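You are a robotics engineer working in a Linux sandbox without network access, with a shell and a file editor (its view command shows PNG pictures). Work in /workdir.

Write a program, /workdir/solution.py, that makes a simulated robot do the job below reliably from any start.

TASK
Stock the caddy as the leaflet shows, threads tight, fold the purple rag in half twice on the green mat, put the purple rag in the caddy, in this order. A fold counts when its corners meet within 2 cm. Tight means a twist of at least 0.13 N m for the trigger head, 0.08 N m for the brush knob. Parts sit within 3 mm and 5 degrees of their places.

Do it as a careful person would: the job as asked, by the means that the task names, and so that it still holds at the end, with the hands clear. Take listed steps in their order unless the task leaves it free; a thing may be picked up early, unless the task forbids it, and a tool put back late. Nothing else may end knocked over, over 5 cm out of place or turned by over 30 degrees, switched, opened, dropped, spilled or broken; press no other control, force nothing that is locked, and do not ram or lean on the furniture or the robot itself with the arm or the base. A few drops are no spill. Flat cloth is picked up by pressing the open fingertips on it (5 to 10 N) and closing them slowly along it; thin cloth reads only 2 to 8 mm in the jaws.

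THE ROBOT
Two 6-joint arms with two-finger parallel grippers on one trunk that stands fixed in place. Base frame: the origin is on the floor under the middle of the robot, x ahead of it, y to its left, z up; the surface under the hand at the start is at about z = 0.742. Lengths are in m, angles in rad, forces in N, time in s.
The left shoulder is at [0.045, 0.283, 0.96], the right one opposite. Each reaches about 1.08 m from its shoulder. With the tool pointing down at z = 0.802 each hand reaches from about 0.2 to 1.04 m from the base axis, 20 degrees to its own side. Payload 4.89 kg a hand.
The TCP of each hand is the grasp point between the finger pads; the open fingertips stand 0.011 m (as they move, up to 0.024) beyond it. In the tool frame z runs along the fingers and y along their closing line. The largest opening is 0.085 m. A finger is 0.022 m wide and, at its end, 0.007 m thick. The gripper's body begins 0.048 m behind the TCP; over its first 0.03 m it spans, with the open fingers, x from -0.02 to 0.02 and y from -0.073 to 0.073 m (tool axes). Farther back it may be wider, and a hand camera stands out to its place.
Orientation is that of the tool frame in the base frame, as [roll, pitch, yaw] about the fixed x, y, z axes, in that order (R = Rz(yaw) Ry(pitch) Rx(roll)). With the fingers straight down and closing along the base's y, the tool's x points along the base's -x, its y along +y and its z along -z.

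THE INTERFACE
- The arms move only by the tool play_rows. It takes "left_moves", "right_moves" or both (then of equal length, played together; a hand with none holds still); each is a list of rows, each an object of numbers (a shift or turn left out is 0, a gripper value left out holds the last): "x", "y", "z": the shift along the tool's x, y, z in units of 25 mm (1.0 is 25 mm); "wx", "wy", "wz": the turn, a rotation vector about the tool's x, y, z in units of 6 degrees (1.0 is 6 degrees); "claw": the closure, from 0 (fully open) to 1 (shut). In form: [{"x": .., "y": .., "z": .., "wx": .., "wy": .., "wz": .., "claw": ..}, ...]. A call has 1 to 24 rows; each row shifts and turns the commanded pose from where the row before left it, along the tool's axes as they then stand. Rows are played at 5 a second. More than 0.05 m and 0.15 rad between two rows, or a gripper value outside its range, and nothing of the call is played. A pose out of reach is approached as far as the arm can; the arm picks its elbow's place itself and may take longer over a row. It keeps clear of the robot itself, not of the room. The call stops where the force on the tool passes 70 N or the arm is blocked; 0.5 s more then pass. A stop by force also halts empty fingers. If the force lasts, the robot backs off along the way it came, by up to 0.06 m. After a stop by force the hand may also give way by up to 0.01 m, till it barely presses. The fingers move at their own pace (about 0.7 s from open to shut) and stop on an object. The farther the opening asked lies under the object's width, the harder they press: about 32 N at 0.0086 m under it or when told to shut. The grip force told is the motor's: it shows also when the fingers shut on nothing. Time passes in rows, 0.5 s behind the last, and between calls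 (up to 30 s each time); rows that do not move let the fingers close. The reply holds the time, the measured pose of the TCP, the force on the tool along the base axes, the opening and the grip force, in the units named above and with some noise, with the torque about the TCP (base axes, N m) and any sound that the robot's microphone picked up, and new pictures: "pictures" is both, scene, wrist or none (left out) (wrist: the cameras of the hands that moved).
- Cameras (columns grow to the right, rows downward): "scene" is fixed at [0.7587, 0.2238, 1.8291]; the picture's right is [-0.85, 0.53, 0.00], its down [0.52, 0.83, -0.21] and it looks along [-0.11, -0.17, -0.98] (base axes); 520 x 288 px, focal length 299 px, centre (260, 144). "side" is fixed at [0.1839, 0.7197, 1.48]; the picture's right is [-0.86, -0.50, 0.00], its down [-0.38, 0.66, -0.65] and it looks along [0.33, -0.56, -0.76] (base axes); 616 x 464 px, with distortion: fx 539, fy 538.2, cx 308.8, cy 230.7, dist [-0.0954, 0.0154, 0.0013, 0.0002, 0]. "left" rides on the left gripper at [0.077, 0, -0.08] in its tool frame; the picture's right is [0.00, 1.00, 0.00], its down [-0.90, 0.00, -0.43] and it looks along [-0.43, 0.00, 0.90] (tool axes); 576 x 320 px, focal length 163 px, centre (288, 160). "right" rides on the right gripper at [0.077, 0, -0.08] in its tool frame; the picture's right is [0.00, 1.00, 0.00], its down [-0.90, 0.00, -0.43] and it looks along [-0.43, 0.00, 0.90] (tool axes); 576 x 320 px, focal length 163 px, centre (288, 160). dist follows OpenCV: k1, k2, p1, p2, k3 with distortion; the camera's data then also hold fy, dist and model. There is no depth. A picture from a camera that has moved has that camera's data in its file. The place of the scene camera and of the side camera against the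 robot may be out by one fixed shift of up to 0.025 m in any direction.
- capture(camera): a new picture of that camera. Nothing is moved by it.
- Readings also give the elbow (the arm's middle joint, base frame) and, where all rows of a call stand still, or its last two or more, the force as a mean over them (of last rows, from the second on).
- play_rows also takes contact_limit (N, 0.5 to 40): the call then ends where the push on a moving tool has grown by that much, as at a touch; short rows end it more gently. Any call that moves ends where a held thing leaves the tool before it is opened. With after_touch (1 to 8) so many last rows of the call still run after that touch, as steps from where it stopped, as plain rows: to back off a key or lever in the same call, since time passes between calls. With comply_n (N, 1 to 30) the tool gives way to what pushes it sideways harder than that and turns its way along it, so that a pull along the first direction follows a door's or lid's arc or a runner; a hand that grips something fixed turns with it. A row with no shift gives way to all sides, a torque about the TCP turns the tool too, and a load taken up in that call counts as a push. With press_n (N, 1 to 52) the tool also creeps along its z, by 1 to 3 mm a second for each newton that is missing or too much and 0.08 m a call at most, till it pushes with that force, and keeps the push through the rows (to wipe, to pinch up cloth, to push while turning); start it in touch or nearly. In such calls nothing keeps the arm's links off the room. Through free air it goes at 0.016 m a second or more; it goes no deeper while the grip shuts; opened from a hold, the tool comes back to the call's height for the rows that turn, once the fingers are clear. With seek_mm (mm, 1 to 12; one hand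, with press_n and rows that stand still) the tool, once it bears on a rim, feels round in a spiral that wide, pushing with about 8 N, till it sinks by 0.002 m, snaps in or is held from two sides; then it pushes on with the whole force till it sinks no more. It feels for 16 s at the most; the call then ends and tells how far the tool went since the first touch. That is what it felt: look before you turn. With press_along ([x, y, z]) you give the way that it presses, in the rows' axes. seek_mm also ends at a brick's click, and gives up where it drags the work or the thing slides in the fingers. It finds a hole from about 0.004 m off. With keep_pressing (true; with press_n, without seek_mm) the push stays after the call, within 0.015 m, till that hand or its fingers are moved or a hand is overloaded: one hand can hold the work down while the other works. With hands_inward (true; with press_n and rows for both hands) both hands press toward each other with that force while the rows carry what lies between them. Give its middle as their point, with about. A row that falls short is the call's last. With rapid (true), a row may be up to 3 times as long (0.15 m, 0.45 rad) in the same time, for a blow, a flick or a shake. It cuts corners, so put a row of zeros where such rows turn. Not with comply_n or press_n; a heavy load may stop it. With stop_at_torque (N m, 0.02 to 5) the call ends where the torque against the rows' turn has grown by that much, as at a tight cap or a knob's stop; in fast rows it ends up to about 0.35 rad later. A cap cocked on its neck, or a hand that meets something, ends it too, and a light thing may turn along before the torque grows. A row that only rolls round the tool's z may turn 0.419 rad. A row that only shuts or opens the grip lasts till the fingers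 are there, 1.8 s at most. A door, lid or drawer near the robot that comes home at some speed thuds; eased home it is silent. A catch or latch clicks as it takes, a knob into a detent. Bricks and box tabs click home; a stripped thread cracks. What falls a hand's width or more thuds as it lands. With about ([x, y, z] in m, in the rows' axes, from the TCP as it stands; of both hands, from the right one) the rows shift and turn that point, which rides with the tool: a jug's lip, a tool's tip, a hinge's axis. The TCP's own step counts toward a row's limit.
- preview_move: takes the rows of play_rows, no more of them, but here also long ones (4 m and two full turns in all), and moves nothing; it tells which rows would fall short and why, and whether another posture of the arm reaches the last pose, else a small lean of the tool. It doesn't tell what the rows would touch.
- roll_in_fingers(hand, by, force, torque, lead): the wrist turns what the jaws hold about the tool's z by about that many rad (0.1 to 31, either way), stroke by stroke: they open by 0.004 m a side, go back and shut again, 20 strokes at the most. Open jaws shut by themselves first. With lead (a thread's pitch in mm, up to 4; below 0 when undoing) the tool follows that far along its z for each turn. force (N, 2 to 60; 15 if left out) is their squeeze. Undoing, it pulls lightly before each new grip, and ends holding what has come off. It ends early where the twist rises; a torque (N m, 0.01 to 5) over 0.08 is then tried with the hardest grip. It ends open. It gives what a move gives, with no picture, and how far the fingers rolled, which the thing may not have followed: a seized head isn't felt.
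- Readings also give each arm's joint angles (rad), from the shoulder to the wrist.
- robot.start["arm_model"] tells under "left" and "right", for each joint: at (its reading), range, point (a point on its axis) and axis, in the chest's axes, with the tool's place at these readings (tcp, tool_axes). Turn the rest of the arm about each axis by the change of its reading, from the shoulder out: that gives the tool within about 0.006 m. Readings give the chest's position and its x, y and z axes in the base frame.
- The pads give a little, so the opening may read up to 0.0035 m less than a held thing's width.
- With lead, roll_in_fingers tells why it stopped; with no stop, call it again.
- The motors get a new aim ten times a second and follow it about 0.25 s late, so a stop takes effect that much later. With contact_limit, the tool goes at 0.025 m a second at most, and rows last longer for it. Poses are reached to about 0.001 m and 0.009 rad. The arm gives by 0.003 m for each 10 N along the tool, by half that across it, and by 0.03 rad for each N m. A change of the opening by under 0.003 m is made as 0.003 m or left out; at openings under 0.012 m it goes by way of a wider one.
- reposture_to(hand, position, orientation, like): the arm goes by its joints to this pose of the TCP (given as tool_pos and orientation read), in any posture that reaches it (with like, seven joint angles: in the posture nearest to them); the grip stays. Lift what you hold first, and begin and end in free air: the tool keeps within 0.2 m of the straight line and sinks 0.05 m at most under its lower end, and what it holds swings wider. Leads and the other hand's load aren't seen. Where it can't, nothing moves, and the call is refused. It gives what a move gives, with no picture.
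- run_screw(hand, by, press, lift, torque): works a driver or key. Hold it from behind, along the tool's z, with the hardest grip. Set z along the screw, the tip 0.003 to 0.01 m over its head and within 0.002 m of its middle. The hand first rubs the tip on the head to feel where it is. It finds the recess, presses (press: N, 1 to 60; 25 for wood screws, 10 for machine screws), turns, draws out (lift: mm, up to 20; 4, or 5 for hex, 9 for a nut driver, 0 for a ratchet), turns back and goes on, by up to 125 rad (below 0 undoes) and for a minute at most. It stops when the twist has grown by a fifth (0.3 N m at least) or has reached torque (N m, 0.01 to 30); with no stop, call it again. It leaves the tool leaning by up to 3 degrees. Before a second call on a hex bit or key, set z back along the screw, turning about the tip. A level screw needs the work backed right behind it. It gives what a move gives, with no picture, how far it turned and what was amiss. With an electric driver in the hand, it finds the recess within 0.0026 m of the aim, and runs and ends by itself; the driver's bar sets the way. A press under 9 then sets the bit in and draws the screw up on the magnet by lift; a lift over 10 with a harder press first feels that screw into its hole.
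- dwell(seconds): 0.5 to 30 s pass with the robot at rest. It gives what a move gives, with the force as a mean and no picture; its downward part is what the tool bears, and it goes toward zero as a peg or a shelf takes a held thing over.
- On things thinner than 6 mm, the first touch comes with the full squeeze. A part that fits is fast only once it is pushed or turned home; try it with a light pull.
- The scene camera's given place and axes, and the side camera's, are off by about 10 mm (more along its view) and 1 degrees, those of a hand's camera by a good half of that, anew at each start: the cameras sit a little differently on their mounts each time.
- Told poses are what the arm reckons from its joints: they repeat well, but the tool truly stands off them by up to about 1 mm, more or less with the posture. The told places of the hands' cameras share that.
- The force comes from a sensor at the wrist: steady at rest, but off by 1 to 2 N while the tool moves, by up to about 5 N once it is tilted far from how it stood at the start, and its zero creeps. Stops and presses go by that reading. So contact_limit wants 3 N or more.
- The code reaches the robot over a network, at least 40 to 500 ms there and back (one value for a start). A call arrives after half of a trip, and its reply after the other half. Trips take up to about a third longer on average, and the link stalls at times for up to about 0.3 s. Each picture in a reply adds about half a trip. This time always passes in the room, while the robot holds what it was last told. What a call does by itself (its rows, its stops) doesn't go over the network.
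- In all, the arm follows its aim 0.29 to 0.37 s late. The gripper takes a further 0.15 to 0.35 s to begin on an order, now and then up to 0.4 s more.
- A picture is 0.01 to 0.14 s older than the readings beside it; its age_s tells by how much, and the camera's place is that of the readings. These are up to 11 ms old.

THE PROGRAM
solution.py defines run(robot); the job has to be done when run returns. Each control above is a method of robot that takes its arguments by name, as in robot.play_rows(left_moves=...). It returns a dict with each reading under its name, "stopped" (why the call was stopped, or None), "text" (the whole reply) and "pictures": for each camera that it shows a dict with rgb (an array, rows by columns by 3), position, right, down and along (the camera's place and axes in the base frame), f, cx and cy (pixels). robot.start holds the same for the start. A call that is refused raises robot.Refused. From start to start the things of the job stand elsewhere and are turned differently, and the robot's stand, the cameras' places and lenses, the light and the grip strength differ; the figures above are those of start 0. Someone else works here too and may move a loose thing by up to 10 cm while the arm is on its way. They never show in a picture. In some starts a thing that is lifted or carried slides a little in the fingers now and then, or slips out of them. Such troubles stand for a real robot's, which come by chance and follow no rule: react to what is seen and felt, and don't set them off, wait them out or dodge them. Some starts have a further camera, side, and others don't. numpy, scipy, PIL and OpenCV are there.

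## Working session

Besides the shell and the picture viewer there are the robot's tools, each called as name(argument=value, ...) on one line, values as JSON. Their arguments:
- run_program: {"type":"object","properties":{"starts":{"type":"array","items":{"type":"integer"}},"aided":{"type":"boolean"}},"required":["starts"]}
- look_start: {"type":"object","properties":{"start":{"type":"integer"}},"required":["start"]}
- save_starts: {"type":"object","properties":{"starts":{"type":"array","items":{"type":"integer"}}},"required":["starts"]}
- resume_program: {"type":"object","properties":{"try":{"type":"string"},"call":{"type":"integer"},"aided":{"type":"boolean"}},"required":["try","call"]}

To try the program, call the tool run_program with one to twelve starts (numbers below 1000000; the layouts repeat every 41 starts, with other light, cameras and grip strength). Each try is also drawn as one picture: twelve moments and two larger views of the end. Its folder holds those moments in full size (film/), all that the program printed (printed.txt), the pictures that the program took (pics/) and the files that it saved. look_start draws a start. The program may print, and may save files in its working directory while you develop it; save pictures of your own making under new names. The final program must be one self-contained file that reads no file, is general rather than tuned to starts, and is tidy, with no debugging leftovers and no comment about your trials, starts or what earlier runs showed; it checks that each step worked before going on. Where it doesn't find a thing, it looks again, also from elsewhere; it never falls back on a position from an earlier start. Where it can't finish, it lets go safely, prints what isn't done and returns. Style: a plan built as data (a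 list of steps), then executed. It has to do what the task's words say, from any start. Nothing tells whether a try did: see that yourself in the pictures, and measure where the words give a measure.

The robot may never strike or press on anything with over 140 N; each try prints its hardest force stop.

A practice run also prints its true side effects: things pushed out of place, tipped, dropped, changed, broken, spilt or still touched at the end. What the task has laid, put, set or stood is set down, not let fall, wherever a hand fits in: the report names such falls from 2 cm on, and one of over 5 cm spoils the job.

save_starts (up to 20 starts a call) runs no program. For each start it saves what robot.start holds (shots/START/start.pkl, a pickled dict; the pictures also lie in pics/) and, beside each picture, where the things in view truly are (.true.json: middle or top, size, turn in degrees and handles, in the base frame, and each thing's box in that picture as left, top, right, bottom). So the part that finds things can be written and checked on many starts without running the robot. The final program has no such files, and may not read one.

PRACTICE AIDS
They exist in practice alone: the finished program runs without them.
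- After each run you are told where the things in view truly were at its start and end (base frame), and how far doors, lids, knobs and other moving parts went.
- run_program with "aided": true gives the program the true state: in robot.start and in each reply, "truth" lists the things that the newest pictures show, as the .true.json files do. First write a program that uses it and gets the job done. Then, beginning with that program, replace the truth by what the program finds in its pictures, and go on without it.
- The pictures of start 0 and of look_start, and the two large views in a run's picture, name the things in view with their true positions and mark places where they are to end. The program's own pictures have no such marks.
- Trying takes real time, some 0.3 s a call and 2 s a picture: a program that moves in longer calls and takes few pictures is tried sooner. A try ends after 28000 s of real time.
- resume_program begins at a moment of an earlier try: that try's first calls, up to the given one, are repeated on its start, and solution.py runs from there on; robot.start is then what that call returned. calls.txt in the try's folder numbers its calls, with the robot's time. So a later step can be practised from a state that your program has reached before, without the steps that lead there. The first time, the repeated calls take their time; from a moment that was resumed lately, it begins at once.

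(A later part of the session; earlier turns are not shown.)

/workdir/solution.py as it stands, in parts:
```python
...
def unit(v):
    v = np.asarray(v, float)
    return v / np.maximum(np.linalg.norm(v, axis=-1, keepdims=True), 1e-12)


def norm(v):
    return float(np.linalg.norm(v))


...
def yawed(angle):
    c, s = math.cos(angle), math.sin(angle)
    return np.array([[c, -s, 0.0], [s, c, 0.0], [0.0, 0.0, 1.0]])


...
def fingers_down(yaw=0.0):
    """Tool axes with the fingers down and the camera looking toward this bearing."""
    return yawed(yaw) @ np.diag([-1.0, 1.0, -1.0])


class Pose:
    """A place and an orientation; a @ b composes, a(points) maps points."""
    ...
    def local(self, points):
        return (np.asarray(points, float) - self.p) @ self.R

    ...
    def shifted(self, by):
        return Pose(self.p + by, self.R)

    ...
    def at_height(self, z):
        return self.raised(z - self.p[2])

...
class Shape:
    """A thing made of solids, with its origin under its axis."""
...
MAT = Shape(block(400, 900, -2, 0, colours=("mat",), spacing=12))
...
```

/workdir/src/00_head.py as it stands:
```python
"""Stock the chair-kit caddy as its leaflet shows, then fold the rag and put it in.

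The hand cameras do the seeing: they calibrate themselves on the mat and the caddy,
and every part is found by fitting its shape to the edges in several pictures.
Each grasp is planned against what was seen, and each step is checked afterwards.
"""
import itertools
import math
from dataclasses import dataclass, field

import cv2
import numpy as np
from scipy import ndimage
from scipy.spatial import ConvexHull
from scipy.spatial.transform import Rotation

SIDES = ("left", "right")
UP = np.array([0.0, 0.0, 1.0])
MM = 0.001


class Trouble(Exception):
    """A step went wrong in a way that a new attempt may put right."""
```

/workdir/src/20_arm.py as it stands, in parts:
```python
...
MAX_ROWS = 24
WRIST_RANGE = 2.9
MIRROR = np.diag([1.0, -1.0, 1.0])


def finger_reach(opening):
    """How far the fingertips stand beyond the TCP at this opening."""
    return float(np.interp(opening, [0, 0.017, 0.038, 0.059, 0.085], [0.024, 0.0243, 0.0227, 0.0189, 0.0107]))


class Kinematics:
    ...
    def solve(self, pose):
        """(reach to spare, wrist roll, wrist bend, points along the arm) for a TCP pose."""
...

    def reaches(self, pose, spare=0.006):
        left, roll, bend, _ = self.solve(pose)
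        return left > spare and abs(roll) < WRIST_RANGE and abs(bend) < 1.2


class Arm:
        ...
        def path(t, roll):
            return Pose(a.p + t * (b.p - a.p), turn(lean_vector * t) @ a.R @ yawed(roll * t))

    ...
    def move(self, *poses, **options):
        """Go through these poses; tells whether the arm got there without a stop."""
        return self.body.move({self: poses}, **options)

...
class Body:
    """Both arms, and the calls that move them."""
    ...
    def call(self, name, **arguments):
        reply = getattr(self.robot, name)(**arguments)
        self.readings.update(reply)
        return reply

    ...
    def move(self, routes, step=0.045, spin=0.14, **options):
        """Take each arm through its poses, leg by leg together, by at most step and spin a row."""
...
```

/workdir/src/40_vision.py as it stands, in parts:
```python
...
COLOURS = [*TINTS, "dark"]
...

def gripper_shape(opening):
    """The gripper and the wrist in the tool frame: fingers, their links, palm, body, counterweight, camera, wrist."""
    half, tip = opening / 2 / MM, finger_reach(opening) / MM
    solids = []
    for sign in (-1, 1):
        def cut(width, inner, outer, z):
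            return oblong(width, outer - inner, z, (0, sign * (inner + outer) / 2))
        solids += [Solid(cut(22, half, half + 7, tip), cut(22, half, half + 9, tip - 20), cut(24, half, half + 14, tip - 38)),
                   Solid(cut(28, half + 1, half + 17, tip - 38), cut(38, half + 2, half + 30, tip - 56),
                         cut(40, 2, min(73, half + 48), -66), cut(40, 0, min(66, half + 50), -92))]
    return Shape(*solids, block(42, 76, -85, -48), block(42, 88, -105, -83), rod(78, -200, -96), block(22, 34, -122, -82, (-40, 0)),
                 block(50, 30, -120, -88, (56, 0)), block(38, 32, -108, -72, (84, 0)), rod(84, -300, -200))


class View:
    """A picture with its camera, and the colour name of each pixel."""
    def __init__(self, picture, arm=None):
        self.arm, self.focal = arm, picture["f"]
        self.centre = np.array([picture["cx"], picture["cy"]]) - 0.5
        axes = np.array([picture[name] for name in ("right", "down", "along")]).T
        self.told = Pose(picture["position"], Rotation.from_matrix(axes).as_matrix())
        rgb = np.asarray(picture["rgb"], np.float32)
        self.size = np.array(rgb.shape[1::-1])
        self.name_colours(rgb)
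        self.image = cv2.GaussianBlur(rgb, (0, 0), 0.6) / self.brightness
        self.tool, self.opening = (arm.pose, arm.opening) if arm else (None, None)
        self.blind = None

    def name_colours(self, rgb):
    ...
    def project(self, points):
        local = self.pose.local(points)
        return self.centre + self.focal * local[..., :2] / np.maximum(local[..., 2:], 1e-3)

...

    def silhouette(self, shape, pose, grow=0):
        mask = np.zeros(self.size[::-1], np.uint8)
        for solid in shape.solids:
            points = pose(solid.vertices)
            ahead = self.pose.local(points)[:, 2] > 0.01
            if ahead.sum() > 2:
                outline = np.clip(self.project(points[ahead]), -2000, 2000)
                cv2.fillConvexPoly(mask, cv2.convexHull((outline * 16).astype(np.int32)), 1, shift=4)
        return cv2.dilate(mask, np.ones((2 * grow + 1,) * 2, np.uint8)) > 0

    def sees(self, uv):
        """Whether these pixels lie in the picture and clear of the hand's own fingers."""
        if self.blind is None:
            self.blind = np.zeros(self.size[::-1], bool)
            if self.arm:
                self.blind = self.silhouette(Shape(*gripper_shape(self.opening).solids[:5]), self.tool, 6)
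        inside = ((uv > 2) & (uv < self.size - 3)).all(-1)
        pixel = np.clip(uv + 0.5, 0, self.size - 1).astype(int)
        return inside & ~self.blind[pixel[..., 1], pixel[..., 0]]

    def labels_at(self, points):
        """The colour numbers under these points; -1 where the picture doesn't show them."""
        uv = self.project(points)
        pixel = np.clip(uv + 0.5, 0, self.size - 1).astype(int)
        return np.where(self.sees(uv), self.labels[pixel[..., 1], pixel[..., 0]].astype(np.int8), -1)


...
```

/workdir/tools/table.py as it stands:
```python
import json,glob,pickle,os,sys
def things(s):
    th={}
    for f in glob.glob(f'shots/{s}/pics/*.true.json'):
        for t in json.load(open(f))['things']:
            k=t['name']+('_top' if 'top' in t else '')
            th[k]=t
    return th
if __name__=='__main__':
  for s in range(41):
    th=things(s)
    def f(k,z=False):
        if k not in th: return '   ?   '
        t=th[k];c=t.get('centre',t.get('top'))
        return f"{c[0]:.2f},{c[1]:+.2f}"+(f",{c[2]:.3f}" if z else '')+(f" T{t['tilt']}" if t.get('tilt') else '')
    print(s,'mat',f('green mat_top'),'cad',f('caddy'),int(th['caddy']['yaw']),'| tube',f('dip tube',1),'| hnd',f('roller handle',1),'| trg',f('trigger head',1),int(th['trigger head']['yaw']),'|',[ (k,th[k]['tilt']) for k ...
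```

```bash
cd /workdir
python3 - <<'E'
s=open('src/40_vision.py').read()
s=s.replace('''        self.tool, self.opening = (arm.pose, arm.opening) if arm else (None, None)
        self.blind = None
''','''        self.blind = self.robot_outline() if arm else np.zeros(self.size[::-1], bool)

    def robot_outline(self):
        """The pixels that show the hand's own fingers or the other arm."""
        arm, other = self.arm, self.arm.body.other(self.arm)
        hidden = self.silhouette(gripper_shape(arm.opening), arm.pose, 6, 5) | self.silhouette(gripper_shape(other.opening), other.pose, 4)
        hidden = hidden.astype(np.uint8)
        for point in other.kin.limbs(other.pose):
            ahead = self.pose.local(point)[2]
            if ahead > LIMB_RADIUS:
                centre = np.clip(self.project(point), -2000, 2000).astype(int)
                cv2.circle(hidden, centre.tolist(), int(self.focal * LIMB_RADIUS * norm(point - self.pose.p) / ahead ** 2), 1, -1)
        return hidden > 0
''')
s=s.replace('''    def silhouette(self, shape, pose, grow=0):
        mask = np.zeros(self.size[::-1], np.uint8)
        for solid in shape.solids:''','''    def silhouette(self, shape, pose, grow=0, solids=None):
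        mask = np.zeros(self.size[::-1], np.uint8)
        for solid in shape.solids[:solids]:''')
s=s.replace('''        """Whether these pixels lie in the picture and clear of the hand's own fingers."""
        if self.blind is None:
            self.blind = np.zeros(self.size[::-1], bool)
            if self.arm:
                self.blind = self.silhouette(Shape(*gripper_shape(self.opening).solids[:5]), self.tool, 6)
''','''        """Whether these pixels lie in the picture and clear of the robot."""
''')
s=s.replace('''def gripper_shape(opening):
    """The gripper and the wrist in the tool frame: fingers, their links, palm, body, counterweight, camera, wrist."""
    half, tip = opening / 2 / MM, finger_reach(opening) / MM
''','''def gripper_shape(opening):
    return gripper_at(round(opening / MM))


@functools.cache
def gripper_at(millimetres):
    """The gripper and the wrist in the tool frame: fingers, their links, palm, body, the box behind it, camera, wrist."""
    half, tip = millimetres / 2, finger_reach(millimetres * MM) / MM
''')
open('src/40_vision.py','w').write(s)
s=open('src/20_arm.py').read()
s=s.replace('''    def reaches(self''','''    def limbs(self, pose):
        """Points along the arm, from the shoulder to the wrist."""
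        joints = np.vstack([self.base @ self.flip, self.solve(pose)[3]])
        return np.vstack([np.linspace(a, b, 2 + int(norm(b - a) / 0.05))[1:] for a, b in zip(joints, joints[1:])])

    def reaches(self''').replace("WRIST_RANGE = 2.9\n","WRIST_RANGE = 2.9\nLIMB_RADIUS = 0.075\n")
open('src/20_arm.py','w').write(s)
s=open('src/00_head.py').read()
s=s.replace("import itertools","import functools\nimport itertools").replace("MM = 0.001\n","MM = 0.001\nTABLE = 0.742\n")
open('src/00_head.py','w').write(s)
E
cat > src/45_find.py <<'E'
# ---------------------------------------------------------------- finding things

def locate_mat(views):
    """A first guess of the mat's pose: the place and turn that cover most of its colour."""
    cell = 0.01
    xs, ys = np.arange(-0.2, 1.6, cell), np.arange(-0.9, 0.9, cell)
    grid = np.stack(np.meshgrid(xs, ys, [TABLE], indexing="ij"), -1)[:, :, 0]
    evidence = np.zeros(grid.shape[:2], np.float32)
    for view in views:
        labels = view.labels_at(grid)
        evidence += (labels == COLOURS.index("mat")) - 0.6 * np.isin(labels, [COLOURS.index("grey"), COLOURS.index("beige")])
    found = []
    offsets = np.stack(np.meshgrid(*[np.arange(-55, 56) * cell] * 2, [0.0], indexing="ij"), -1)[:, :, 0]
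    for yaw in np.radians(np.arange(-20, 21, 4)):
        cover = cv2.filter2D(evidence, -1, (abs(offsets @ yawed(yaw))[..., :2] < MAT.vertices.max(0)[:2]).all(-1).astype(np.float32))
        best = np.unravel_index(cover.argmax(), cover.shape)
        found.append((cover[best], Pose(grid[best], yawed(yaw))))
    return max(found, key=lambda item: item[0])[1]


E
cat > dev/e10.py <<'E'
import pickle
class Log:
    def __init__(s,robot):
        s.robot=robot; s.items=[]; s.start={k:v for k,v in robot.start.items()}; s.T={}
        s.note(robot.start)
    def note(s,r):
        for t in r.get('truth',[]): s.T[t['name']+('_top' if 'top' in t else '')]=t
    def snap(s,b,a,tag):
        r=b.call('capture',camera=a.side); s.note(r)
        s.items.append(dict(tag=tag,side=a.side,pic=r['pictures'][a.side],readings={k:v for k,v in b.readings.items() if k.startswith(SIDES)},truth=dict(s.T)))
    def save(s): pickle.dump(dict(start=s.start,items=s.items),open('log.pkl','wb'))
def within_reach(arm,pose):
    base=arm.kin.base@arm.kin.flip
    for _ in range(40):
        if arm.kin.solve(pose)[0]>0.015: break
        pose=pose.shifted(0.01*unit((base-pose.p)*[1,1,0]))
    for k in range(20):
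        r=arm.kin.solve(pose)[1]
        if abs(r)<2.8: break
        pose=min((Pose(pose.p,yawed(d)@pose.R) for d in (0.1,-0.1)),key=lambda p:abs(arm.kin.solve(p)[1]))
    return pose
SURVEY=[((-0.08,0.14,0),(-0.08,-0.42,0)),((0.14,0.16,100),(0.14,-0.42,-100)),((0.17,0.46,155),(0.12,-0.12,-155)),((0.02,0.52,-120),(0.02,-0.1,120)),((-0.12,0.45,-30),(-0.12,-0.15,30))]
def run(robot):
    b=Body(robot); L,R=b.arms; log=Log(robot)
    try:
        pics=robot.start['pictures']
        views=[View(pics[a.side],a) for a in b.arms]+[View(pics['scene'])]
        mat=locate_mat(views); print('mat',mat.p,mat.yaw,log.T['green mat_top']['top'])
        b.move({a:[a.pose.at_height(1.06)] for a in b.arms})
        for pair in SURVEY:
            b.move({a:[within_reach(a,Pose(mat([x,y,1.06-TABLE]),fingers_down(math.radians(yaw))))] for a,(x,y,yaw) in zip(b.arms,pair)})
            for a in b.arms: log.snap(b,a,'survey')
        b.move({R:[Pose([0.4,-0.55,1.06],fingers_down())]})
        def close(a,n,z):
            for yaw in (-2.0,0,2.0):
                P=within_reach(a,Pose([*log.T[n]['centre'][:2],z],fingers_down(yaw)))
                if P.p[0]>mat.p[0]+0.16: P=P.shifted([mat.p[0]+0.16-P.p[0],0,0])
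                if norm((P.p-a.pose.p)[:2])>0.08: a.move(a.pose.at_height(1.0),P.at_height(1.0))
                a.move(P); log.snap(b,a,n)
        for n in ('caddy','trigger head','roller handle'): close(L,n,0.94)
        b.move({L:[L.pose.at_height(1.06),Pose([0.4,0.55,1.06],fingers_down())]})
        for n in ('square bottle','brush knob','lint roll'): close(R,n,0.92)
    finally: log.save()
E
cat src/[0-4]* dev/e10.py > solution.py && python3 - <<'E'
import glob,pickle,sys,time
exec(open('/workdir/solution.py').read())
sys.path.insert(0,'/workdir/tools')
from table import things
class Rb: pass
for s in range(60):
    r=Rb(); r.start=pickle.load(open(f'shots/{s}/start.pkl','rb')); b=Body(r); pics=r.start['pictures']; t=time.time()
    m=locate_mat([View(pics[a.side],a) for a in b.arms]+[View(pics['scene'])])
    print(s,((m.p-things(s)['green mat_top']['top'])[:2]*1000).round(),round(np.degrees(m.yaw)),end=' | ')
print(time.time()-t)
E
```

```text
0 [0. 0.] 0 | 1 [  0. -10.] 0 | 2 [-10.   0.] 0 | 3 [10.  0.] 0 | 4 [  0. -10.] 0 | 5 [-10.   0.] 0 | 6 [ 0. 10.] 0 | 7 [  0. -10.] 0 | 8 [0. 0.] 0 | 9 [-10. -10.] 0 | 10 [-10.   0.] 0 | 11 [  0. -20.] 0 | 12 [-20. -10.] 4 | 13 [0. 0.] 0 | 14 [0. 0.] 0 | 15 [0. 0.] 0 | 16 [0. 0.] 0 | 17 [0. 0.] 0 | 18 [  0. -20.] 0 | 19 [-10.   0.] 0 | 20 [-10.   0.] 0 | 21 [  0. -10.] 0 | 22 [  0. -10.] 0 | 23 [10.  0.] 0 | 24 [  0. -10.] 0 | 25 [ 0. 10.] 0 | 26 [10.  0.] 0 | 27 [  0. -10.] 0 | 28 [-10.   0.] 0 | 29 [  0. -30.] 0 | 30 [10.  0.] 0 | 31 [0. 0.] 0 | 32 [ 0. 10.] 0 | 33 [-10.   0.] 0 | 34 [  0. -10.] 0 | 35 [  0. -10.] 0 | 36 [10.  0.] 0 | 37 [0. 0.] 0 | 38 [20.  0.] 0 | 39 [-10.   0.] 0 | 40 [0. 0.] 0 | 41 [0. 0.] 0 | 42 [0. 0.] 0 | 43 [-10. -10.] 0 | 44 [  0. -10.] 0 | 45 [0. 0.] 0 | 46 [20.  0.] 0 | 47 [  0. -10.] 0 | 48 [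  0. -10.] 0 | 49 [20.  0.] 0 | 50 [ 0. 10.] 0 | 51 [ 10. -10.] 0 | 52 [ 0. 10.] 0 | 53 [0. 0.] 0 | 54 [ 10. -10.] 0 | 55 [  0. -10.] 0 | 56 [0. 0.] 0 | 57 [ 10. -20.] 0 | 58 [  0. -20.] 0 | 59 [0. 0.] 0 | 0.17445039749145508
```

run_program(starts=[43,59,61,63,71,52,57,77,49,66,44,67], aided=true)

```text
start 43: the program ran to its end; ended at 133 s after 65 calls; force stops 0; side effects: none; picture: runs/015_start43/film.png
truly, at the start (base frame, m): square bottle middle [0.469, -0.183, 0.806], turned -9.0 degrees; dip tube middle [0.5, 0.4, 0.814], turned -90.0 degrees; seat brush middle [0.641, -0.319, 0.765], turned 127.0 degrees; roller handle middle [0.663, 0.387, 0.826], turned -172.0 degrees; lint roll middle [0.461, -0.27, 0.78], turned 148.0 degrees; roll cover middle [0.741, -0.345, 0.78], turned 137.0 degrees; trigger head middle [0.812, 0.4, 0.756], turned 77.0 degrees; brush knob middle [0.563, -0.349, 0.755], turned 66.0 degrees; purple rag middle [0.624, -0.099, 0.758], its own corners [[0.598, -0.089, 0.744], [0.547, -0.166, 0.781], [0.577, -0.203, 0.744], [0.768, -0.041, 0.745]], 40% lying open; green mat top [0.6, -0.01, 0.742], turned 90.0 degrees; caddy top [0.555, 0.218, 0.747], turned 86.0 degrees; torch middle [0.824, -0.55, 0.883], turned -90.0 degrees; caddy middle [0.597, 0.215, 0.766], turned -94.0 degrees; red plug middle [0.634, -0.521, 0.747], turned 90.0 degrees; red plug middle [0.634, -0.567, 0.747], turned 90.0 degrees; radio middle [0.824, -0.64, 0.89], turned -90.0 degrees
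truly, at the end (base frame, m): square bottle middle [0.469, -0.183, 0.806], turned -9.0 degrees; dip tube middle [0.5, 0.4, 0.814], turned -90.0 degrees; seat brush middle [0.641, -0.319, 0.765], turned 127.0 degrees; roller handle middle [0.663, 0.387, 0.826], turned -172.0 degrees; lint roll middle [0.461, -0.27, 0.78], turned 148.0 degrees; roll cover middle [0.741, -0.345, 0.78], turned 137.0 degrees; trigger head middle [0.812, 0.4, 0.756], turned 77.0 degrees; brush knob middle [0.563, -0.349, 0.755], turned 66.0 degrees; purple rag middle [0.624, -0.099, 0.758], its own corners [[0.598, -0.089, 0.744], [0.547, -0.166, 0.781], [0.577, -0.203, 0.744], [0.768, -0.041, 0.745]], 40% lying open; green mat top [0.6, -0.01, 0.742], turned 90.0 degrees; caddy top [0.555, 0.218, 0.747], turned 86.0 degrees; vent cap middle [0.475, 0.555, 0.753], turned -90.0 degrees; red lead middle [0.519, -0.544, 0.743]; motor cover middle [0.505, 0.735, 0.794], turned -90.0 degrees; foam filter middle [0.505, 0.645, 0.751], turned -90.0 degrees; red plug middle [0.634, -0.521, 0.747], turned 90.0 degrees
mat [ 0.59  -0.02   0.742] 0.0 [0.6, -0.01, 0.742]

start 59: the program ran to its end; ended at 123 s after 65 calls; force stops 0; side effects: none; picture: runs/015_start59/film.png
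truly, at the start (base frame, m): square bottle middle [0.437, 0.043, 0.806], turned 91.0 degrees; dip tube middle [0.45, 0.45, 0.814], turned -90.0 degrees; seat brush middle [0.654, -0.283, 0.765], turned 85.0 degrees; roller handle middle [0.805, 0.21, 0.795], turned -54.0 degrees; lint roll middle [0.408, -0.257, 0.78], turned 75.0 degrees; roll cover middle [0.618, -0.21, 0.78], turned -117.0 degrees; trigger head middle [0.515, 0.467, 0.783], turned -178.0 degrees; brush knob middle [0.537, -0.287, 0.755], turned -29.0 degrees; purple rag middle [0.599, -0.018, 0.761], its own corners [[0.571, -0.012, 0.744], [0.536, -0.099, 0.78], [0.565, -0.125, 0.744], [0.714, 0.009, 0.744]], 37% lying open; green mat top [0.55, 0.04, 0.742], turned 90.0 degrees; caddy top [0.559, 0.277, 0.747], turned -66.0 degrees; waste tank middle [0.66, 0.58, 0.79], turned -90.0 degrees; caddy middle [0.521, 0.26, 0.766], turned 114.0 degrees; brush nozzle middle [0.645, 0.665, 0.791], turned 0.0 degrees; tank lid middle [0.535, 0.58, 0.756], turned -90.0 degrees; float middle [0.54, 0.665, 0.751], turned -90.0 degrees
truly, at the end (base frame, m): square bottle middle [0.437, 0.043, 0.806], turned 91.0 degrees; dip tube middle [0.45, 0.45, 0.814], turned -90.0 degrees; seat brush middle [0.654, -0.283, 0.765], turned 85.0 degrees; roller handle middle [0.805, 0.21, 0.795], turned -54.0 degrees; lint roll middle [0.408, -0.257, 0.78], turned 75.0 degrees; roll cover middle [0.618, -0.21, 0.78], turned -117.0 degrees; trigger head middle [0.515, 0.467, 0.783], turned -178.0 degrees; brush knob middle [0.537, -0.287, 0.755], turned -29.0 degrees; purple rag middle [0.599, -0.018, 0.761], its own corners [[0.571, -0.012, 0.744], [0.536, -0.099, 0.78], [0.565, -0.125, 0.744], [0.714, 0.009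, 0.744]], 37% lying open; green mat top [0.55, 0.04, 0.742], turned 90.0 degrees; caddy top [0.559, 0.277, 0.747], turned -66.0 degrees; red lead middle [0.469, -0.494, 0.743]; vent cap middle [0.425, 0.605, 0.753], turned -90.0 degrees; red plug middle [0.584, -0.471, 0.747], turned 90.0 degrees; tank lid middle [0.535, 0.58, 0.756], turned -90.0 degrees; foam filter middle [0.455, 0.695, 0.751], turned -90.0 degrees
mat [0.55  0.04  0.742] 0.0 [0.55, 0.04, 0.742]

start 61: the program ran to its end; ended at 123 s after 65 calls; force stops 0; side effects: none; picture: runs/015_start61/film.png
truly, at the start (base frame, m): square bottle middle [0.831, -0.186, 0.806], turned -16.0 degrees; dip tube middle [0.55, 0.45, 0.814], turned -90.0 degrees; seat brush middle [0.551, -0.33, 0.765], turned 39.0 degrees; roller handle middle [0.718, 0.521, 0.812], turned 30.0 degrees; lint roll middle [0.538, -0.196, 0.78], turned 28.0 degrees; roll cover middle [0.703, -0.221, 0.78], turned -173.0 degrees; trigger head middle [0.625, 0.516, 0.756], turned -173.0 degrees; brush knob middle [0.501, 0.009, 0.755], turned -32.0 degrees; purple rag middle [0.699, -0.018, 0.761], its own corners [[0.671, -0.012, 0.744], [0.636, -0.099, 0.78], [0.665, -0.125, 0.744], [0.814, 0.009, 0.744]], 37% lying open; green mat top [0.65, 0.04, 0.742], turned 90.0 degrees; caddy top [0.645, 0.219, 0.747], turned 93.0 degrees; caddy middle [0.687, 0.221, 0.766], turned -87.0 degrees
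truly, at the end (base frame, m): square bottle middle [0.831, -0.186, 0.806], turned -16.0 degrees; dip tube middle [0.55, 0.45, 0.814], turned -90.0 degrees; seat brush middle [0.551, -0.33, 0.765], turned 39.0 degrees; roller handle middle [0.718, 0.521, 0.812], turned 30.0 degrees; lint roll middle [0.538, -0.196, 0.78], turned 28.0 degrees; roll cover middle [0.703, -0.221, 0.78], turned -173.0 degrees; trigger head middle [0.625, 0.516, 0.756], turned -173.0 degrees; brush knob middle [0.501, 0.009, 0.755], turned -32.0 degrees; purple rag middle [0.699, -0.018, 0.761], its own corners [[0.671, -0.012, 0.744], [0.636, -0.099, 0.78], [0.665, -0.125, 0.744], [0.814, 0.009, 0.744]], 37% lying open; green mat top [0.65, 0.04, 0.742], turned 90.0 degrees; caddy top [0.645, 0.219, 0.747], turned 93.0 degrees; vent cap middle [0.525, 0.605, 0.753], turned -90.0 degrees; red lead middle [0.569, -0.494, 0.743]; red plug middle [0.684, -0.471, 0.747], turned 90.0 degrees; foam filter middle [0.555, 0.695, 0.751], turned -90.0 degrees; motor cover middle [0.555, 0.785, 0.794], turned -90.0 degrees
truly, parts that move: light switch rocker turns from -7 (shut) to 7 (open) degrees: 7 at the start, 7 to 7 on the way, 7 at the end
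mat [0.65  0.04  0.742] 0.0 [0.65, 0.04, 0.742]

start 63: the program ran to its end; ended at 128 s after 65 calls; force stops 0; side effects: none; picture: runs/015_start63/film.png
truly, at the start (base frame, m): square bottle middle [0.534, -0.231, 0.806], turned 107.0 degrees; dip tube middle [0.55, 0.5, 0.814], turned -90.0 degrees; seat brush middle [0.743, -0.267, 0.765], turned -177.0 degrees; roller handle middle [0.952, 0.567, 0.76], turned 98.0 degrees; lint roll middle [0.695, -0.341, 0.78], turned -89.0 degrees; roll cover middle [0.627, -0.288, 0.78], turned -121.0 degrees; trigger head middle [0.729, 0.564, 0.755], turned 177.0 degrees; brush knob middle [0.562, 0.067, 0.755], turned -99.0 degrees; purple rag middle [0.685, -0.008, 0.759], its own corners [[0.651, 0.009, 0.744], [0.609, -0.072, 0.782], [0.65, -0.122, 0.744], [0.815, 0.034, 0.744]], 41% lying open; green mat top [0.65, 0.09, 0.742], turned 90.0 degrees; caddy top [0.643, 0.32, 0.747], turned 66.0 degrees; caddy middle [0.681, 0.303, 0.766], turned -114.0 degrees; torch middle [0.874, -0.45, 0.883], turned -90.0 degrees; red plug middle [0.684, -0.421, 0.747], turned 90.0 degrees; red plug middle [0.684, -0.467, 0.747], turned 90.0 degrees; red lead middle [0.569, -0.444, 0.743]
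truly, at the end (base frame, m): square bottle middle [0.534, -0.231, 0.806], turned 107.0 degrees; dip tube middle [0.55, 0.5, 0.814], turned -90.0 degrees; seat brush middle [0.743, -0.267, 0.765], turned -177.0 degrees; roller handle middle [0.952, 0.567, 0.76], turned 98.0 degrees; lint roll middle [0.695, -0.341, 0.78], turned -89.0 degrees; roll cover middle [0.627, -0.288, 0.78], turned -121.0 degrees; trigger head middle [0.729, 0.564, 0.755], turned 177.0 degrees; brush knob middle [0.562, 0.067, 0.755], turned -99.0 degrees; purple rag middle [0.685, -0.008, 0.759], its own corners [[0.651, 0.009, 0.744], [0.609, -0.072, 0.782], [0.65, -0.122, 0.744], [0.815, 0.034, 0.744]], 41% lying open; green mat top [0.65, 0.09, 0.742], turned 90.0 degrees; caddy top [0.643, 0.32, 0.747], turned 66.0 degrees; red plug middle [0.684, -0.421, 0.747], turned 90.0 degrees; red plug middle [0.684, -0.467, 0.747], turned 90.0 degrees; red lead middle [0.569, -0.444, 0.743]; blue plug middle [0.684, -0.513, 0.747], turned 90.0 degrees; blue plug middle [0.684, -0.559, 0.747], turned 90.0 degrees
mat [0.66  0.08  0.742] 0.0 [0.65, 0.09, 0.742]

start 71: the program ran to its end; ended at 124 s after 64 calls; force stops 0; side effects: none; picture: runs/015_start71/film.png
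truly, at the start (base frame, m): square bottle middle [0.574, -0.131, 0.806], turned -172.0 degrees; dip tube middle [0.5, 0.5, 0.814], turned -90.0 degrees; seat brush middle [0.528, -0.262, 0.765], turned 133.0 degrees; roller handle middle [0.674, 0.521, 0.826], turned 47.0 degrees; lint roll middle [0.526, 0.11, 0.78], turned -124.0 degrees; roll cover middle [0.476, 0.012, 0.78], turned 76.0 degrees; trigger head middle [0.825, 0.536, 0.769], turned -170.0 degrees; brush knob middle [0.66, -0.146, 0.755], turned 169.0 degrees; purple rag middle [0.66, 0.008, 0.757], its own corners [[0.622, 0.022, 0.744], [0.606, -0.079, 0.767], [0.646, -0.117, 0.744], [0.803, 0.089, 0.745]], 46% lying open; green mat top [0.6, 0.09, 0.742], turned 90.0 degrees; caddy top [0.616, 0.354, 0.747], turned 6.0 degrees; caddy middle [0.621, 0.312, 0.766], turned -174.0 degrees; tank lid middle [0.585, 0.63, 0.756], turned -90.0 degrees; red plug middle [0.634, -0.421, 0.747], turned 90.0 degrees; red lead middle [0.519, -0.444, 0.743]; vent cap middle [0.475, 0.655, 0.753], turned -90.0 degrees
truly, at the end (base frame, m): square bottle middle [0.574, -0.131, 0.806], turned -172.0 degrees; dip tube middle [0.5, 0.5, 0.814], turned -90.0 degrees; seat brush middle [0.528, -0.262, 0.765], turned 133.0 degrees; roller handle middle [0.674, 0.521, 0.826], turned 47.0 degrees; lint roll middle [0.526, 0.11, 0.78], turned -124.0 degrees; roll cover middle [0.476, 0.012, 0.78], turned 76.0 degrees; trigger head middle [0.825, 0.536, 0.769], turned -170.0 degrees; brush knob middle [0.66, -0.146, 0.755], turned 169.0 degrees; purple rag middle [0.66, 0.008, 0.757], its own corners [[0.622, 0.022, 0.744], [0.606, -0.079, 0.767], [0.646, -0.117, 0.744], [0.803, 0.089, 0.745]], 46% lying open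; green mat top [0.6, 0.09, 0.742], turned 90.0 degrees; caddy top [0.616, 0.354, 0.747], turned 6.0 degrees; caddy middle [0.621, 0.312, 0.766], turned -174.0 degrees; vent cap middle [0.475, 0.655, 0.753], turned -90.0 degrees; tank lid middle [0.585, 0.63, 0.756], turned -90.0 degrees; foam filter middle [0.505, 0.745, 0.751], turned -90.0 degrees; float middle [0.59, 0.715, 0.751], turned -90.0 degrees
mat [0.59  0.08  0.742] 0.0 [0.6, 0.09, 0.742]

start 52: the program ran to its end; ended at 132 s after 64 calls; force stops 0; side effects: none; picture: runs/015_start52/film.png
truly, at the start (base frame, m): square bottle middle [0.813, -0.493, 0.806], turned -86.0 degrees; dip tube middle [0.6, 0.35, 0.814], turned -90.0 degrees; seat brush middle [0.6, -0.045, 0.765], turned -144.0 degrees; roller handle middle [0.879, 0.231, 0.818], turned -75.0 degrees; lint roll middle [0.667, -0.259, 0.78], turned 11.0 degrees; roll cover middle [0.777, -0.381, 0.78], turned 178.0 degrees; trigger head middle [0.959, 0.298, 0.755], turned 47.0 degrees; brush knob middle [0.69, -0.347, 0.755], turned 79.0 degrees; purple rag middle [0.738, -0.127, 0.758], its own corners [[0.705, -0.11, 0.744], [0.669, -0.193, 0.782], [0.705, -0.242, 0.744], [0.886, -0.075, 0.745]], 42% lying open; green mat top [0.7, -0.06, 0.742], turned 90.0 degrees; caddy top [0.717, 0.193, 0.747], turned -91.0 degrees; caddy middle [0.675, 0.193, 0.766], turned 89.0 degrees; red lead middle [0.619, -0.594, 0.743]; vent cap middle [0.575, 0.505, 0.753], turned -90.0 degrees; tank lid middle [0.685, 0.48, 0.756], turned -90.0 degrees; red plug middle [0.734, -0.571, 0.747], turned 90.0 degrees
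truly, at the end (base frame, m): square bottle middle [0.813, -0.493, 0.806], turned -86.0 degrees; dip tube middle [0.6, 0.35, 0.814], turned -90.0 degrees; seat brush middle [0.6, -0.045, 0.765], turned -144.0 degrees; roller handle middle [0.879, 0.231, 0.818], turned -75.0 degrees; lint roll middle [0.667, -0.259, 0.78], turned 11.0 degrees; roll cover middle [0.777, -0.381, 0.78], turned 178.0 degrees; trigger head middle [0.959, 0.298, 0.755], turned 47.0 degrees; brush knob middle [0.69, -0.347, 0.755], turned 79.0 degrees; purple rag middle [0.738, -0.127, 0.758], its own corners [[0.705, -0.11, 0.744], [0.669, -0.193, 0.782], [0.705, -0.242, 0.744], [0.886, -0.075, 0.745]], 42% lying open; green mat top [0.7, -0.06, 0.742], turned 90.0 degrees; caddy top [0.717, 0.193, 0.747], turned -91.0 degrees; vent cap middle [0.575, 0.505, 0.753], turned -90.0 degrees; motor cover middle [0.605, 0.685, 0.794], turned -90.0 degrees; red plug middle [0.734, -0.571, 0.747], turned 90.0 degrees; foam filter middle [0.605, 0.595, 0.751], turned -90.0 degrees; red lead middle [0.619, -0.594, 0.743]
mat [ 0.7   -0.05   0.742] 0.0 [0.7, -0.06, 0.742]

start 57: the program ran to its end; ended at 130 s after 65 calls; force stops 0; side effects: none; picture: runs/015_start57/film.png
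truly, at the start (base frame, m): square bottle middle [0.628, -0.122, 0.806], turned -9.0 degrees; dip tube middle [0.65, 0.35, 0.814], turned -90.0 degrees; seat brush middle [0.604, -0.201, 0.765], turned -106.0 degrees; roller handle middle [0.945, 0.038, 0.818], turned 55.0 degrees; lint roll middle [0.814, -0.346, 0.78], turned -13.0 degrees; roll cover middle [0.655, -0.286, 0.78], turned 77.0 degrees; trigger head middle [0.941, 0.275, 0.775], turned 122.0 degrees; brush knob middle [0.863, -0.411, 0.755], turned -161.0 degrees; purple rag middle [0.807, -0.129, 0.758], its own corners [[0.774, -0.117, 0.744], [0.744, -0.207, 0.782], [0.772, -0.243, 0.744], [0.927, -0.079, 0.744]], 41% lying open; green mat top [0.75, -0.06, 0.742], turned 90.0 degrees; caddy top [0.693, 0.185, 0.747], turned 90.0 degrees; caddy middle [0.735, 0.185, 0.766], turned -90.0 degrees; tank lid middle [0.735, 0.48, 0.756], turned -90.0 degrees; red lead middle [0.669, -0.594, 0.743]; vent cap middle [0.625, 0.505, 0.753], turned -90.0 degrees; waste tank middle [0.86, 0.48, 0.79], turned -90.0 degrees
truly, at the end (base frame, m): square bottle middle [0.628, -0.122, 0.806], turned -9.0 degrees; dip tube middle [0.65, 0.35, 0.814], turned -90.0 degrees; seat brush middle [0.604, -0.201, 0.765], turned -106.0 degrees; roller handle middle [0.945, 0.038, 0.818], turned 55.0 degrees; lint roll middle [0.814, -0.346, 0.78], turned -13.0 degrees; roll cover middle [0.655, -0.286, 0.78], turned 77.0 degrees; trigger head middle [0.941, 0.275, 0.775], turned 122.0 degrees; brush knob middle [0.863, -0.411, 0.755], turned -161.0 degrees; purple rag middle [0.807, -0.129, 0.758], its own corners [[0.774, -0.117, 0.744], [0.744, -0.207, 0.782], [0.772, -0.243, 0.744], [0.927, -0.079, 0.744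]], 41% lying open; green mat top [0.75, -0.06, 0.742], turned 90.0 degrees; caddy top [0.693, 0.185, 0.747], turned 90.0 degrees; red plug middle [0.784, -0.571, 0.747], turned 90.0 degrees; torch middle [0.974, -0.6, 0.883], turned -90.0 degrees; caddy middle [0.735, 0.185, 0.766], turned -90.0 degrees; red plug middle [0.784, -0.617, 0.747], turned 90.0 degrees; chair kit leaflet middle [1.102, -0.039, 0.873], turned -85.0 degrees
truly, parts that move: light switch rocker turns from -7 (shut) to 7 (open) degrees: 7 at the start, 7 to 7 on the way, 7 at the end
mat [ 0.76  -0.08   0.742] 0.0 [0.75, -0.06, 0.742]

start 77: the program ran to its end; ended at 140 s after 64 calls; force stops 0; side effects: none; picture: runs/015_start77/film.png
truly, at the start (base frame, m): square bottle middle [0.593, -0.173, 0.806], turned -34.0 degrees; dip tube middle [0.55, 0.4, 0.814], turned -90.0 degrees; seat brush middle [0.558, -0.017, 0.765], turned -36.0 degrees; roller handle middle [0.762, 0.437, 0.818], turned 22.0 degrees; lint roll middle [0.724, -0.348, 0.78], turned 5.0 degrees; roll cover middle [0.578, -0.363, 0.78], turned 136.0 degrees; trigger head middle [0.647, 0.485, 0.761], turned -10.0 degrees; brush knob middle [0.667, -0.396, 0.755], turned 49.0 degrees; purple rag middle [0.691, -0.102, 0.757], its own corners [[0.661, -0.09, 0.744], [0.586, -0.149, 0.753], [0.659, -0.212, 0.744], [0.815, -0.095, 0.744]], 40% lying open; green mat top [0.65, -0.01, 0.742], turned 90.0 degrees; caddy top [0.726, 0.207, 0.747], turned -73.0 degrees; waste tank middle [0.76, 0.53, 0.79], turned -90.0 degrees; caddy middle [0.686, 0.195, 0.766], turned 107.0 degrees; tank lid middle [0.635, 0.53, 0.756], turned -90.0 degrees; brush nozzle middle [0.745, 0.615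, 0.791], turned 0.0 degrees; vent cap middle [0.525, 0.555, 0.753], turned -90.0 degrees
truly, at the end (base frame, m): square bottle middle [0.593, -0.173, 0.806], turned -34.0 degrees; dip tube middle [0.55, 0.4, 0.814], turned -90.0 degrees; seat brush middle [0.558, -0.017, 0.765], turned -36.0 degrees; roller handle middle [0.762, 0.437, 0.818], turned 22.0 degrees; lint roll middle [0.724, -0.348, 0.78], turned 5.0 degrees; roll cover middle [0.578, -0.363, 0.78], turned 136.0 degrees; trigger head middle [0.647, 0.485, 0.761], turned -10.0 degrees; brush knob middle [0.667, -0.396, 0.755], turned 49.0 degrees; purple rag middle [0.691, -0.102, 0.757], its own corners [[0.661, -0.09, 0.744], [0.586, -0.149, 0.753], [0.659, -0.212, 0.744], [0.815, -0.095, 0.744]], 40% lying open; green mat top [0.65, -0.01, 0.742], turned 90.0 degrees; caddy top [0.726, 0.207, 0.747], turned -73.0 degrees; red plug middle [0.684, -0.521, 0.747], turned 90.0 degrees; torch middle [0.874, -0.55, 0.883], turned -90.0 degrees; red plug middle [0.684, -0.567, 0.747], turned 90.0 degrees; red lead middle [0.569, -0.544, 0.743]; blue plug middle [0.684, -0.613, 0.747], turned 90.0 degrees
truly, parts that move: light switch rocker turns from -7 (shut) to 7 (open) degrees: 7 at the start, 7 to 7 on the way, 7 at the end
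mat [6.60000000e-01 7.77156117e-16 7.42000000e-01] 0.0 [0.65, -0.01, 0.742]

start 49: the program ran to its end; ended at 136 s after 65 calls; force stops 0; side effects: none; picture: runs/015_start49/film.png
truly, at the start (base frame, m): square bottle middle [0.769, -0.256, 0.806], turned -180.0 degrees; dip tube middle [0.5, 0.35, 0.814], turned -90.0 degrees; seat brush middle [0.571, -0.372, 0.765], turned 124.0 degrees; roller handle middle [0.792, 0.28, 0.818], turned -51.0 degrees; lint roll middle [0.702, -0.244, 0.78], turned -4.0 degrees; roll cover middle [0.569, -0.291, 0.78], turned -90.0 degrees; trigger head middle [0.557, 0.412, 0.778], turned 99.0 degrees; brush knob middle [0.575, -0.224, 0.755], turned -177.0 degrees; purple rag middle [0.626, -0.055, 0.759], its own corners [[0.587, -0.046, 0.744], [0.568, -0.137, 0.781], [0.642, -0.183, 0.744], [0.736, -0.014, 0.744]], 43% lying open; green mat top [0.6, -0.06, 0.742], turned 90.0 degrees; caddy top [0.543, 0.185, 0.747], turned 90.0 degrees; torch middle [0.824, -0.6, 0.883], turned -90.0 degrees; red plug middle [0.634, -0.571, 0.747], turned 90.0 degrees; caddy middle [0.585, 0.185, 0.766], turned -90.0 degrees; red plug middle [0.634, -0.617, 0.747], turned 90.0 degrees; red lead middle [0.519, -0.594, 0.743]
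truly, at the end (base frame, m): square bottle middle [0.769, -0.256, 0.806], turned -180.0 degrees; dip tube middle [0.5, 0.35, 0.814], turned -90.0 degrees; seat brush middle [0.571, -0.372, 0.765], turned 124.0 degrees; roller handle middle [0.792, 0.28, 0.818], turned -51.0 degrees; lint roll middle [0.702, -0.244, 0.78], turned -4.0 degrees; roll cover middle [0.569, -0.291, 0.78], turned -90.0 degrees; trigger head middle [0.557, 0.412, 0.778], turned 99.0 degrees; brush knob middle [0.575, -0.224, 0.755], turned -177.0 degrees; purple rag middle [0.626, -0.055, 0.759], its own corners [[0.587, -0.046, 0.744], [0.568, -0.137, 0.781], [0.642, -0.183, 0.744], [0.736, -0.014, 0.744]], 43% lying open; green mat top [0.6, -0.06, 0.742], turned 90.0 degrees; caddy top [0.543, 0.185, 0.747], turned 90.0 degrees; motor cover middle [0.505, 0.685, 0.794], turned -90.0 degrees; vent cap middle [0.475, 0.505, 0.753], turned -90.0 degrees; chair kit leaflet middle [0.931, -0.032, 0.873], turned -93.0 degrees; foam filter middle [0.505, 0.595, 0.751], turned -90.0 degrees; float middle [0.59, 0.565, 0.751], turned -90.0 degrees
mat [ 0.62  -0.06   0.742] 0.0 [0.6, -0.06, 0.742]

start 66: the program ran to its end; ended at 142 s after 65 calls; force stops 0; side effects: none; picture: runs/015_start66/film.png
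truly, at the start (base frame, m): square bottle middle [0.787, -0.279, 0.806], turned 59.0 degrees; dip tube middle [0.6, 0.4, 0.814], turned -90.0 degrees; seat brush middle [0.587, -0.287, 0.765], turned -66.0 degrees; roller handle middle [0.954, 0.126, 0.796], turned 161.0 degrees; lint roll middle [0.547, -0.153, 0.78], turned -103.0 degrees; roll cover middle [0.635, -0.149, 0.78], turned -95.0 degrees; trigger head middle [0.673, 0.462, 0.755], turned 114.0 degrees; brush knob middle [0.622, -0.384, 0.755], turned 5.0 degrees; purple rag middle [0.761, -0.089, 0.758], its own corners [[0.727, -0.084, 0.744], [0.708, -0.19, 0.759], [0.748, -0.208, 0.744], [0.86, -0.049, 0.744]], 42% lying open; green mat top [0.7, -0.01, 0.742], turned 90.0 degrees; caddy top [0.706, 0.247, 0.747], turned 13.0 degrees; caddy middle [0.716, 0.206, 0.766], turned -167.0 degrees; vent cap middle [0.575, 0.555, 0.753], turned -90.0 degrees; red lead middle [0.619, -0.544, 0.743]; red plug middle [0.734, -0.521, 0.747], turned 90.0 degrees; tank lid middle [0.685, 0.53, 0.756], turned -90.0 degrees
truly, at the end (base frame, m): square bottle middle [0.787, -0.279, 0.806], turned 59.0 degrees; dip tube middle [0.6, 0.4, 0.814], turned -90.0 degrees; seat brush middle [0.587, -0.287, 0.765], turned -66.0 degrees; roller handle middle [0.954, 0.126, 0.796], turned 161.0 degrees; lint roll middle [0.547, -0.153, 0.78], turned -103.0 degrees; roll cover middle [0.635, -0.149, 0.78], turned -95.0 degrees; trigger head middle [0.673, 0.462, 0.755], turned 114.0 degrees; brush knob middle [0.622, -0.384, 0.755], turned 5.0 degrees; purple rag middle [0.761, -0.089, 0.758], its own corners [[0.727, -0.084, 0.744], [0.708, -0.19, 0.759], [0.748, -0.208, 0.744], [0.86, -0.049, 0.744]], 42%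 lying open; green mat top [0.7, -0.01, 0.742], turned 90.0 degrees; caddy top [0.706, 0.247, 0.747], turned 13.0 degrees; vent cap middle [0.575, 0.555, 0.753], turned -90.0 degrees; motor cover middle [0.605, 0.735, 0.794], turned -90.0 degrees; foam filter middle [0.605, 0.645, 0.751], turned -90.0 degrees; tank lid middle [0.685, 0.53, 0.756], turned -90.0 degrees; caddy middle [0.716, 0.206, 0.766], turned -167.0 degrees
mat [ 0.69  -0.01   0.742] 0.0 [0.7, -0.01, 0.742]

start 44: the program ran to its end; ended at 122 s after 65 calls; force stops 0; side effects: none; picture: runs/015_start44/film.png
truly, at the start (base frame, m): square bottle middle [0.507, -0.337, 0.806], turned -158.0 degrees; dip tube middle [0.5, 0.4, 0.814], turned -90.0 degrees; seat brush middle [0.54, -0.206, 0.765], turned -76.0 degrees; roller handle middle [0.789, 0.399, 0.818], turned 35.0 degrees; lint roll middle [0.571, -0.467, 0.78], turned 121.0 degrees; roll cover middle [0.77, -0.209, 0.78], turned -109.0 degrees; trigger head middle [0.734, 0.195, 0.775], turned -10.0 degrees; brush knob middle [0.429, -0.392, 0.755], turned 47.0 degrees; purple rag middle [0.649, -0.068, 0.761], its own corners [[0.621, -0.062, 0.744], [0.586, -0.149, 0.78], [0.615, -0.175, 0.744], [0.764, -0.041, 0.744]], 37% lying open; green mat top [0.6, -0.01, 0.742], turned 90.0 degrees; caddy top [0.567, 0.17, 0.747], turned 176.0 degrees; caddy middle [0.57, 0.212, 0.766], turned -4.0 degrees; red plug middle [0.634, -0.521, 0.747], turned 90.0 degrees; torch middle [0.824, -0.55, 0.883], turned -90.0 degrees; red plug middle [0.634, -0.567, 0.747], turned 90.0 degrees; red lead middle [0.519, -0.544, 0.743]
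truly, at the end (base frame, m): square bottle middle [0.507, -0.337, 0.806], turned -158.0 degrees; dip tube middle [0.5, 0.4, 0.814], turned -90.0 degrees; seat brush middle [0.54, -0.206, 0.765], turned -76.0 degrees; roller handle middle [0.789, 0.399, 0.818], turned 35.0 degrees; lint roll middle [0.571, -0.467, 0.78], turned 121.0 degrees; roll cover middle [0.77, -0.209, 0.78], turned -109.0 degrees; trigger head middle [0.734, 0.195, 0.775], turned -10.0 degrees; brush knob middle [0.429, -0.392, 0.755], turned 47.0 degrees; purple rag middle [0.649, -0.068, 0.761], its own corners [[0.621, -0.062, 0.744], [0.586, -0.149, 0.78], [0.615, -0.175, 0.744], [0.764, -0.041, 0.744]], 37% lying open; green mat top [0.6, -0.01, 0.742], turned 90.0 degrees; caddy top [0.567, 0.17, 0.747], turned 176.0 degrees; red plug middle [0.634, -0.521, 0.747], turned 90.0 degrees; red lead middle [0.519, -0.544, 0.743]; red plug middle [0.634, -0.567, 0.747], turned 90.0 degrees; blue plug middle [0.634, -0.613, 0.747], turned 90.0 degrees; blue lead middle [0.519, -0.636, 0.743]
mat [ 0.6   -0.02   0.742] 0.0 [0.6, -0.01, 0.742]

start 67: the program ran to its end; ended at 120 s after 65 calls; force stops 0; side effects: none; picture: runs/015_start67/film.png
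truly, at the start (base frame, m): square bottle middle [0.785, -0.372, 0.806], turned 179.0 degrees; dip tube middle [0.55, 0.3, 0.814], turned -90.0 degrees; seat brush middle [0.5, -0.109, 0.765], turned -25.0 degrees; roller handle middle [0.477, 0.3, 0.818], turned 167.0 degrees; lint roll middle [0.677, -0.382, 0.78], turned 93.0 degrees; roll cover middle [0.536, -0.289, 0.78], turned -131.0 degrees; trigger head middle [0.614, -0.064, 0.775], turned 145.0 degrees; brush knob middle [0.609, -0.445, 0.755], turned -35.0 degrees; purple rag middle [0.699, -0.168, 0.761], its own corners [[0.671, -0.161, 0.744], [0.637, -0.248, 0.78], [0.666, -0.275, 0.744], [0.814, -0.141, 0.744]], 37% lying open; green mat top [0.65, -0.11, 0.742], turned 90.0 degrees; caddy top [0.593, 0.135, 0.747], turned 90.0 degrees; caddy middle [0.635, 0.135, 0.766], turned -90.0 degrees; red lead middle [0.569, -0.644, 0.743]; red plug middle [0.684, -0.621, 0.747], turned 90.0 degrees; red plug middle [0.684, -0.667, 0.747], turned 90.0 degrees
truly, at the end (base frame, m): square bottle middle [0.785, -0.372, 0.806], turned 179.0 degrees; dip tube middle [0.55, 0.3, 0.814], turned -90.0 degrees; seat brush middle [0.5, -0.109, 0.765], turned -25.0 degrees; roller handle middle [0.477, 0.3, 0.818], turned 167.0 degrees; lint roll middle [0.677, -0.382, 0.78], turned 93.0 degrees; roll cover middle [0.536, -0.289, 0.78], turned -131.0 degrees; trigger head middle [0.614, -0.064, 0.775], turned 145.0 degrees; brush knob middle [0.609, -0.445, 0.755], turned -35.0 degrees; purple rag middle [0.699, -0.168, 0.761], its own corners [[0.671, -0.161, 0.744], [0.637, -0.248, 0.78], [0.666, -0.275, 0.744], [0.814, -0.141, 0.744]], 37% lying open; green mat top [0.65, -0.11, 0.742], turned 90.0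 degrees; caddy top [0.593, 0.135, 0.747], turned 90.0 degrees; red plug middle [0.684, -0.621, 0.747], turned 90.0 degrees; motor cover middle [0.555, 0.635, 0.794], turned -90.0 degrees; red plug middle [0.684, -0.667, 0.747], turned 90.0 degrees; red lead middle [0.569, -0.644, 0.743]; torch middle [0.874, -0.65, 0.883], turned -90.0 degrees
mat [ 0.65  -0.12   0.742] 0.0 [0.65, -0.11, 0.742]
```

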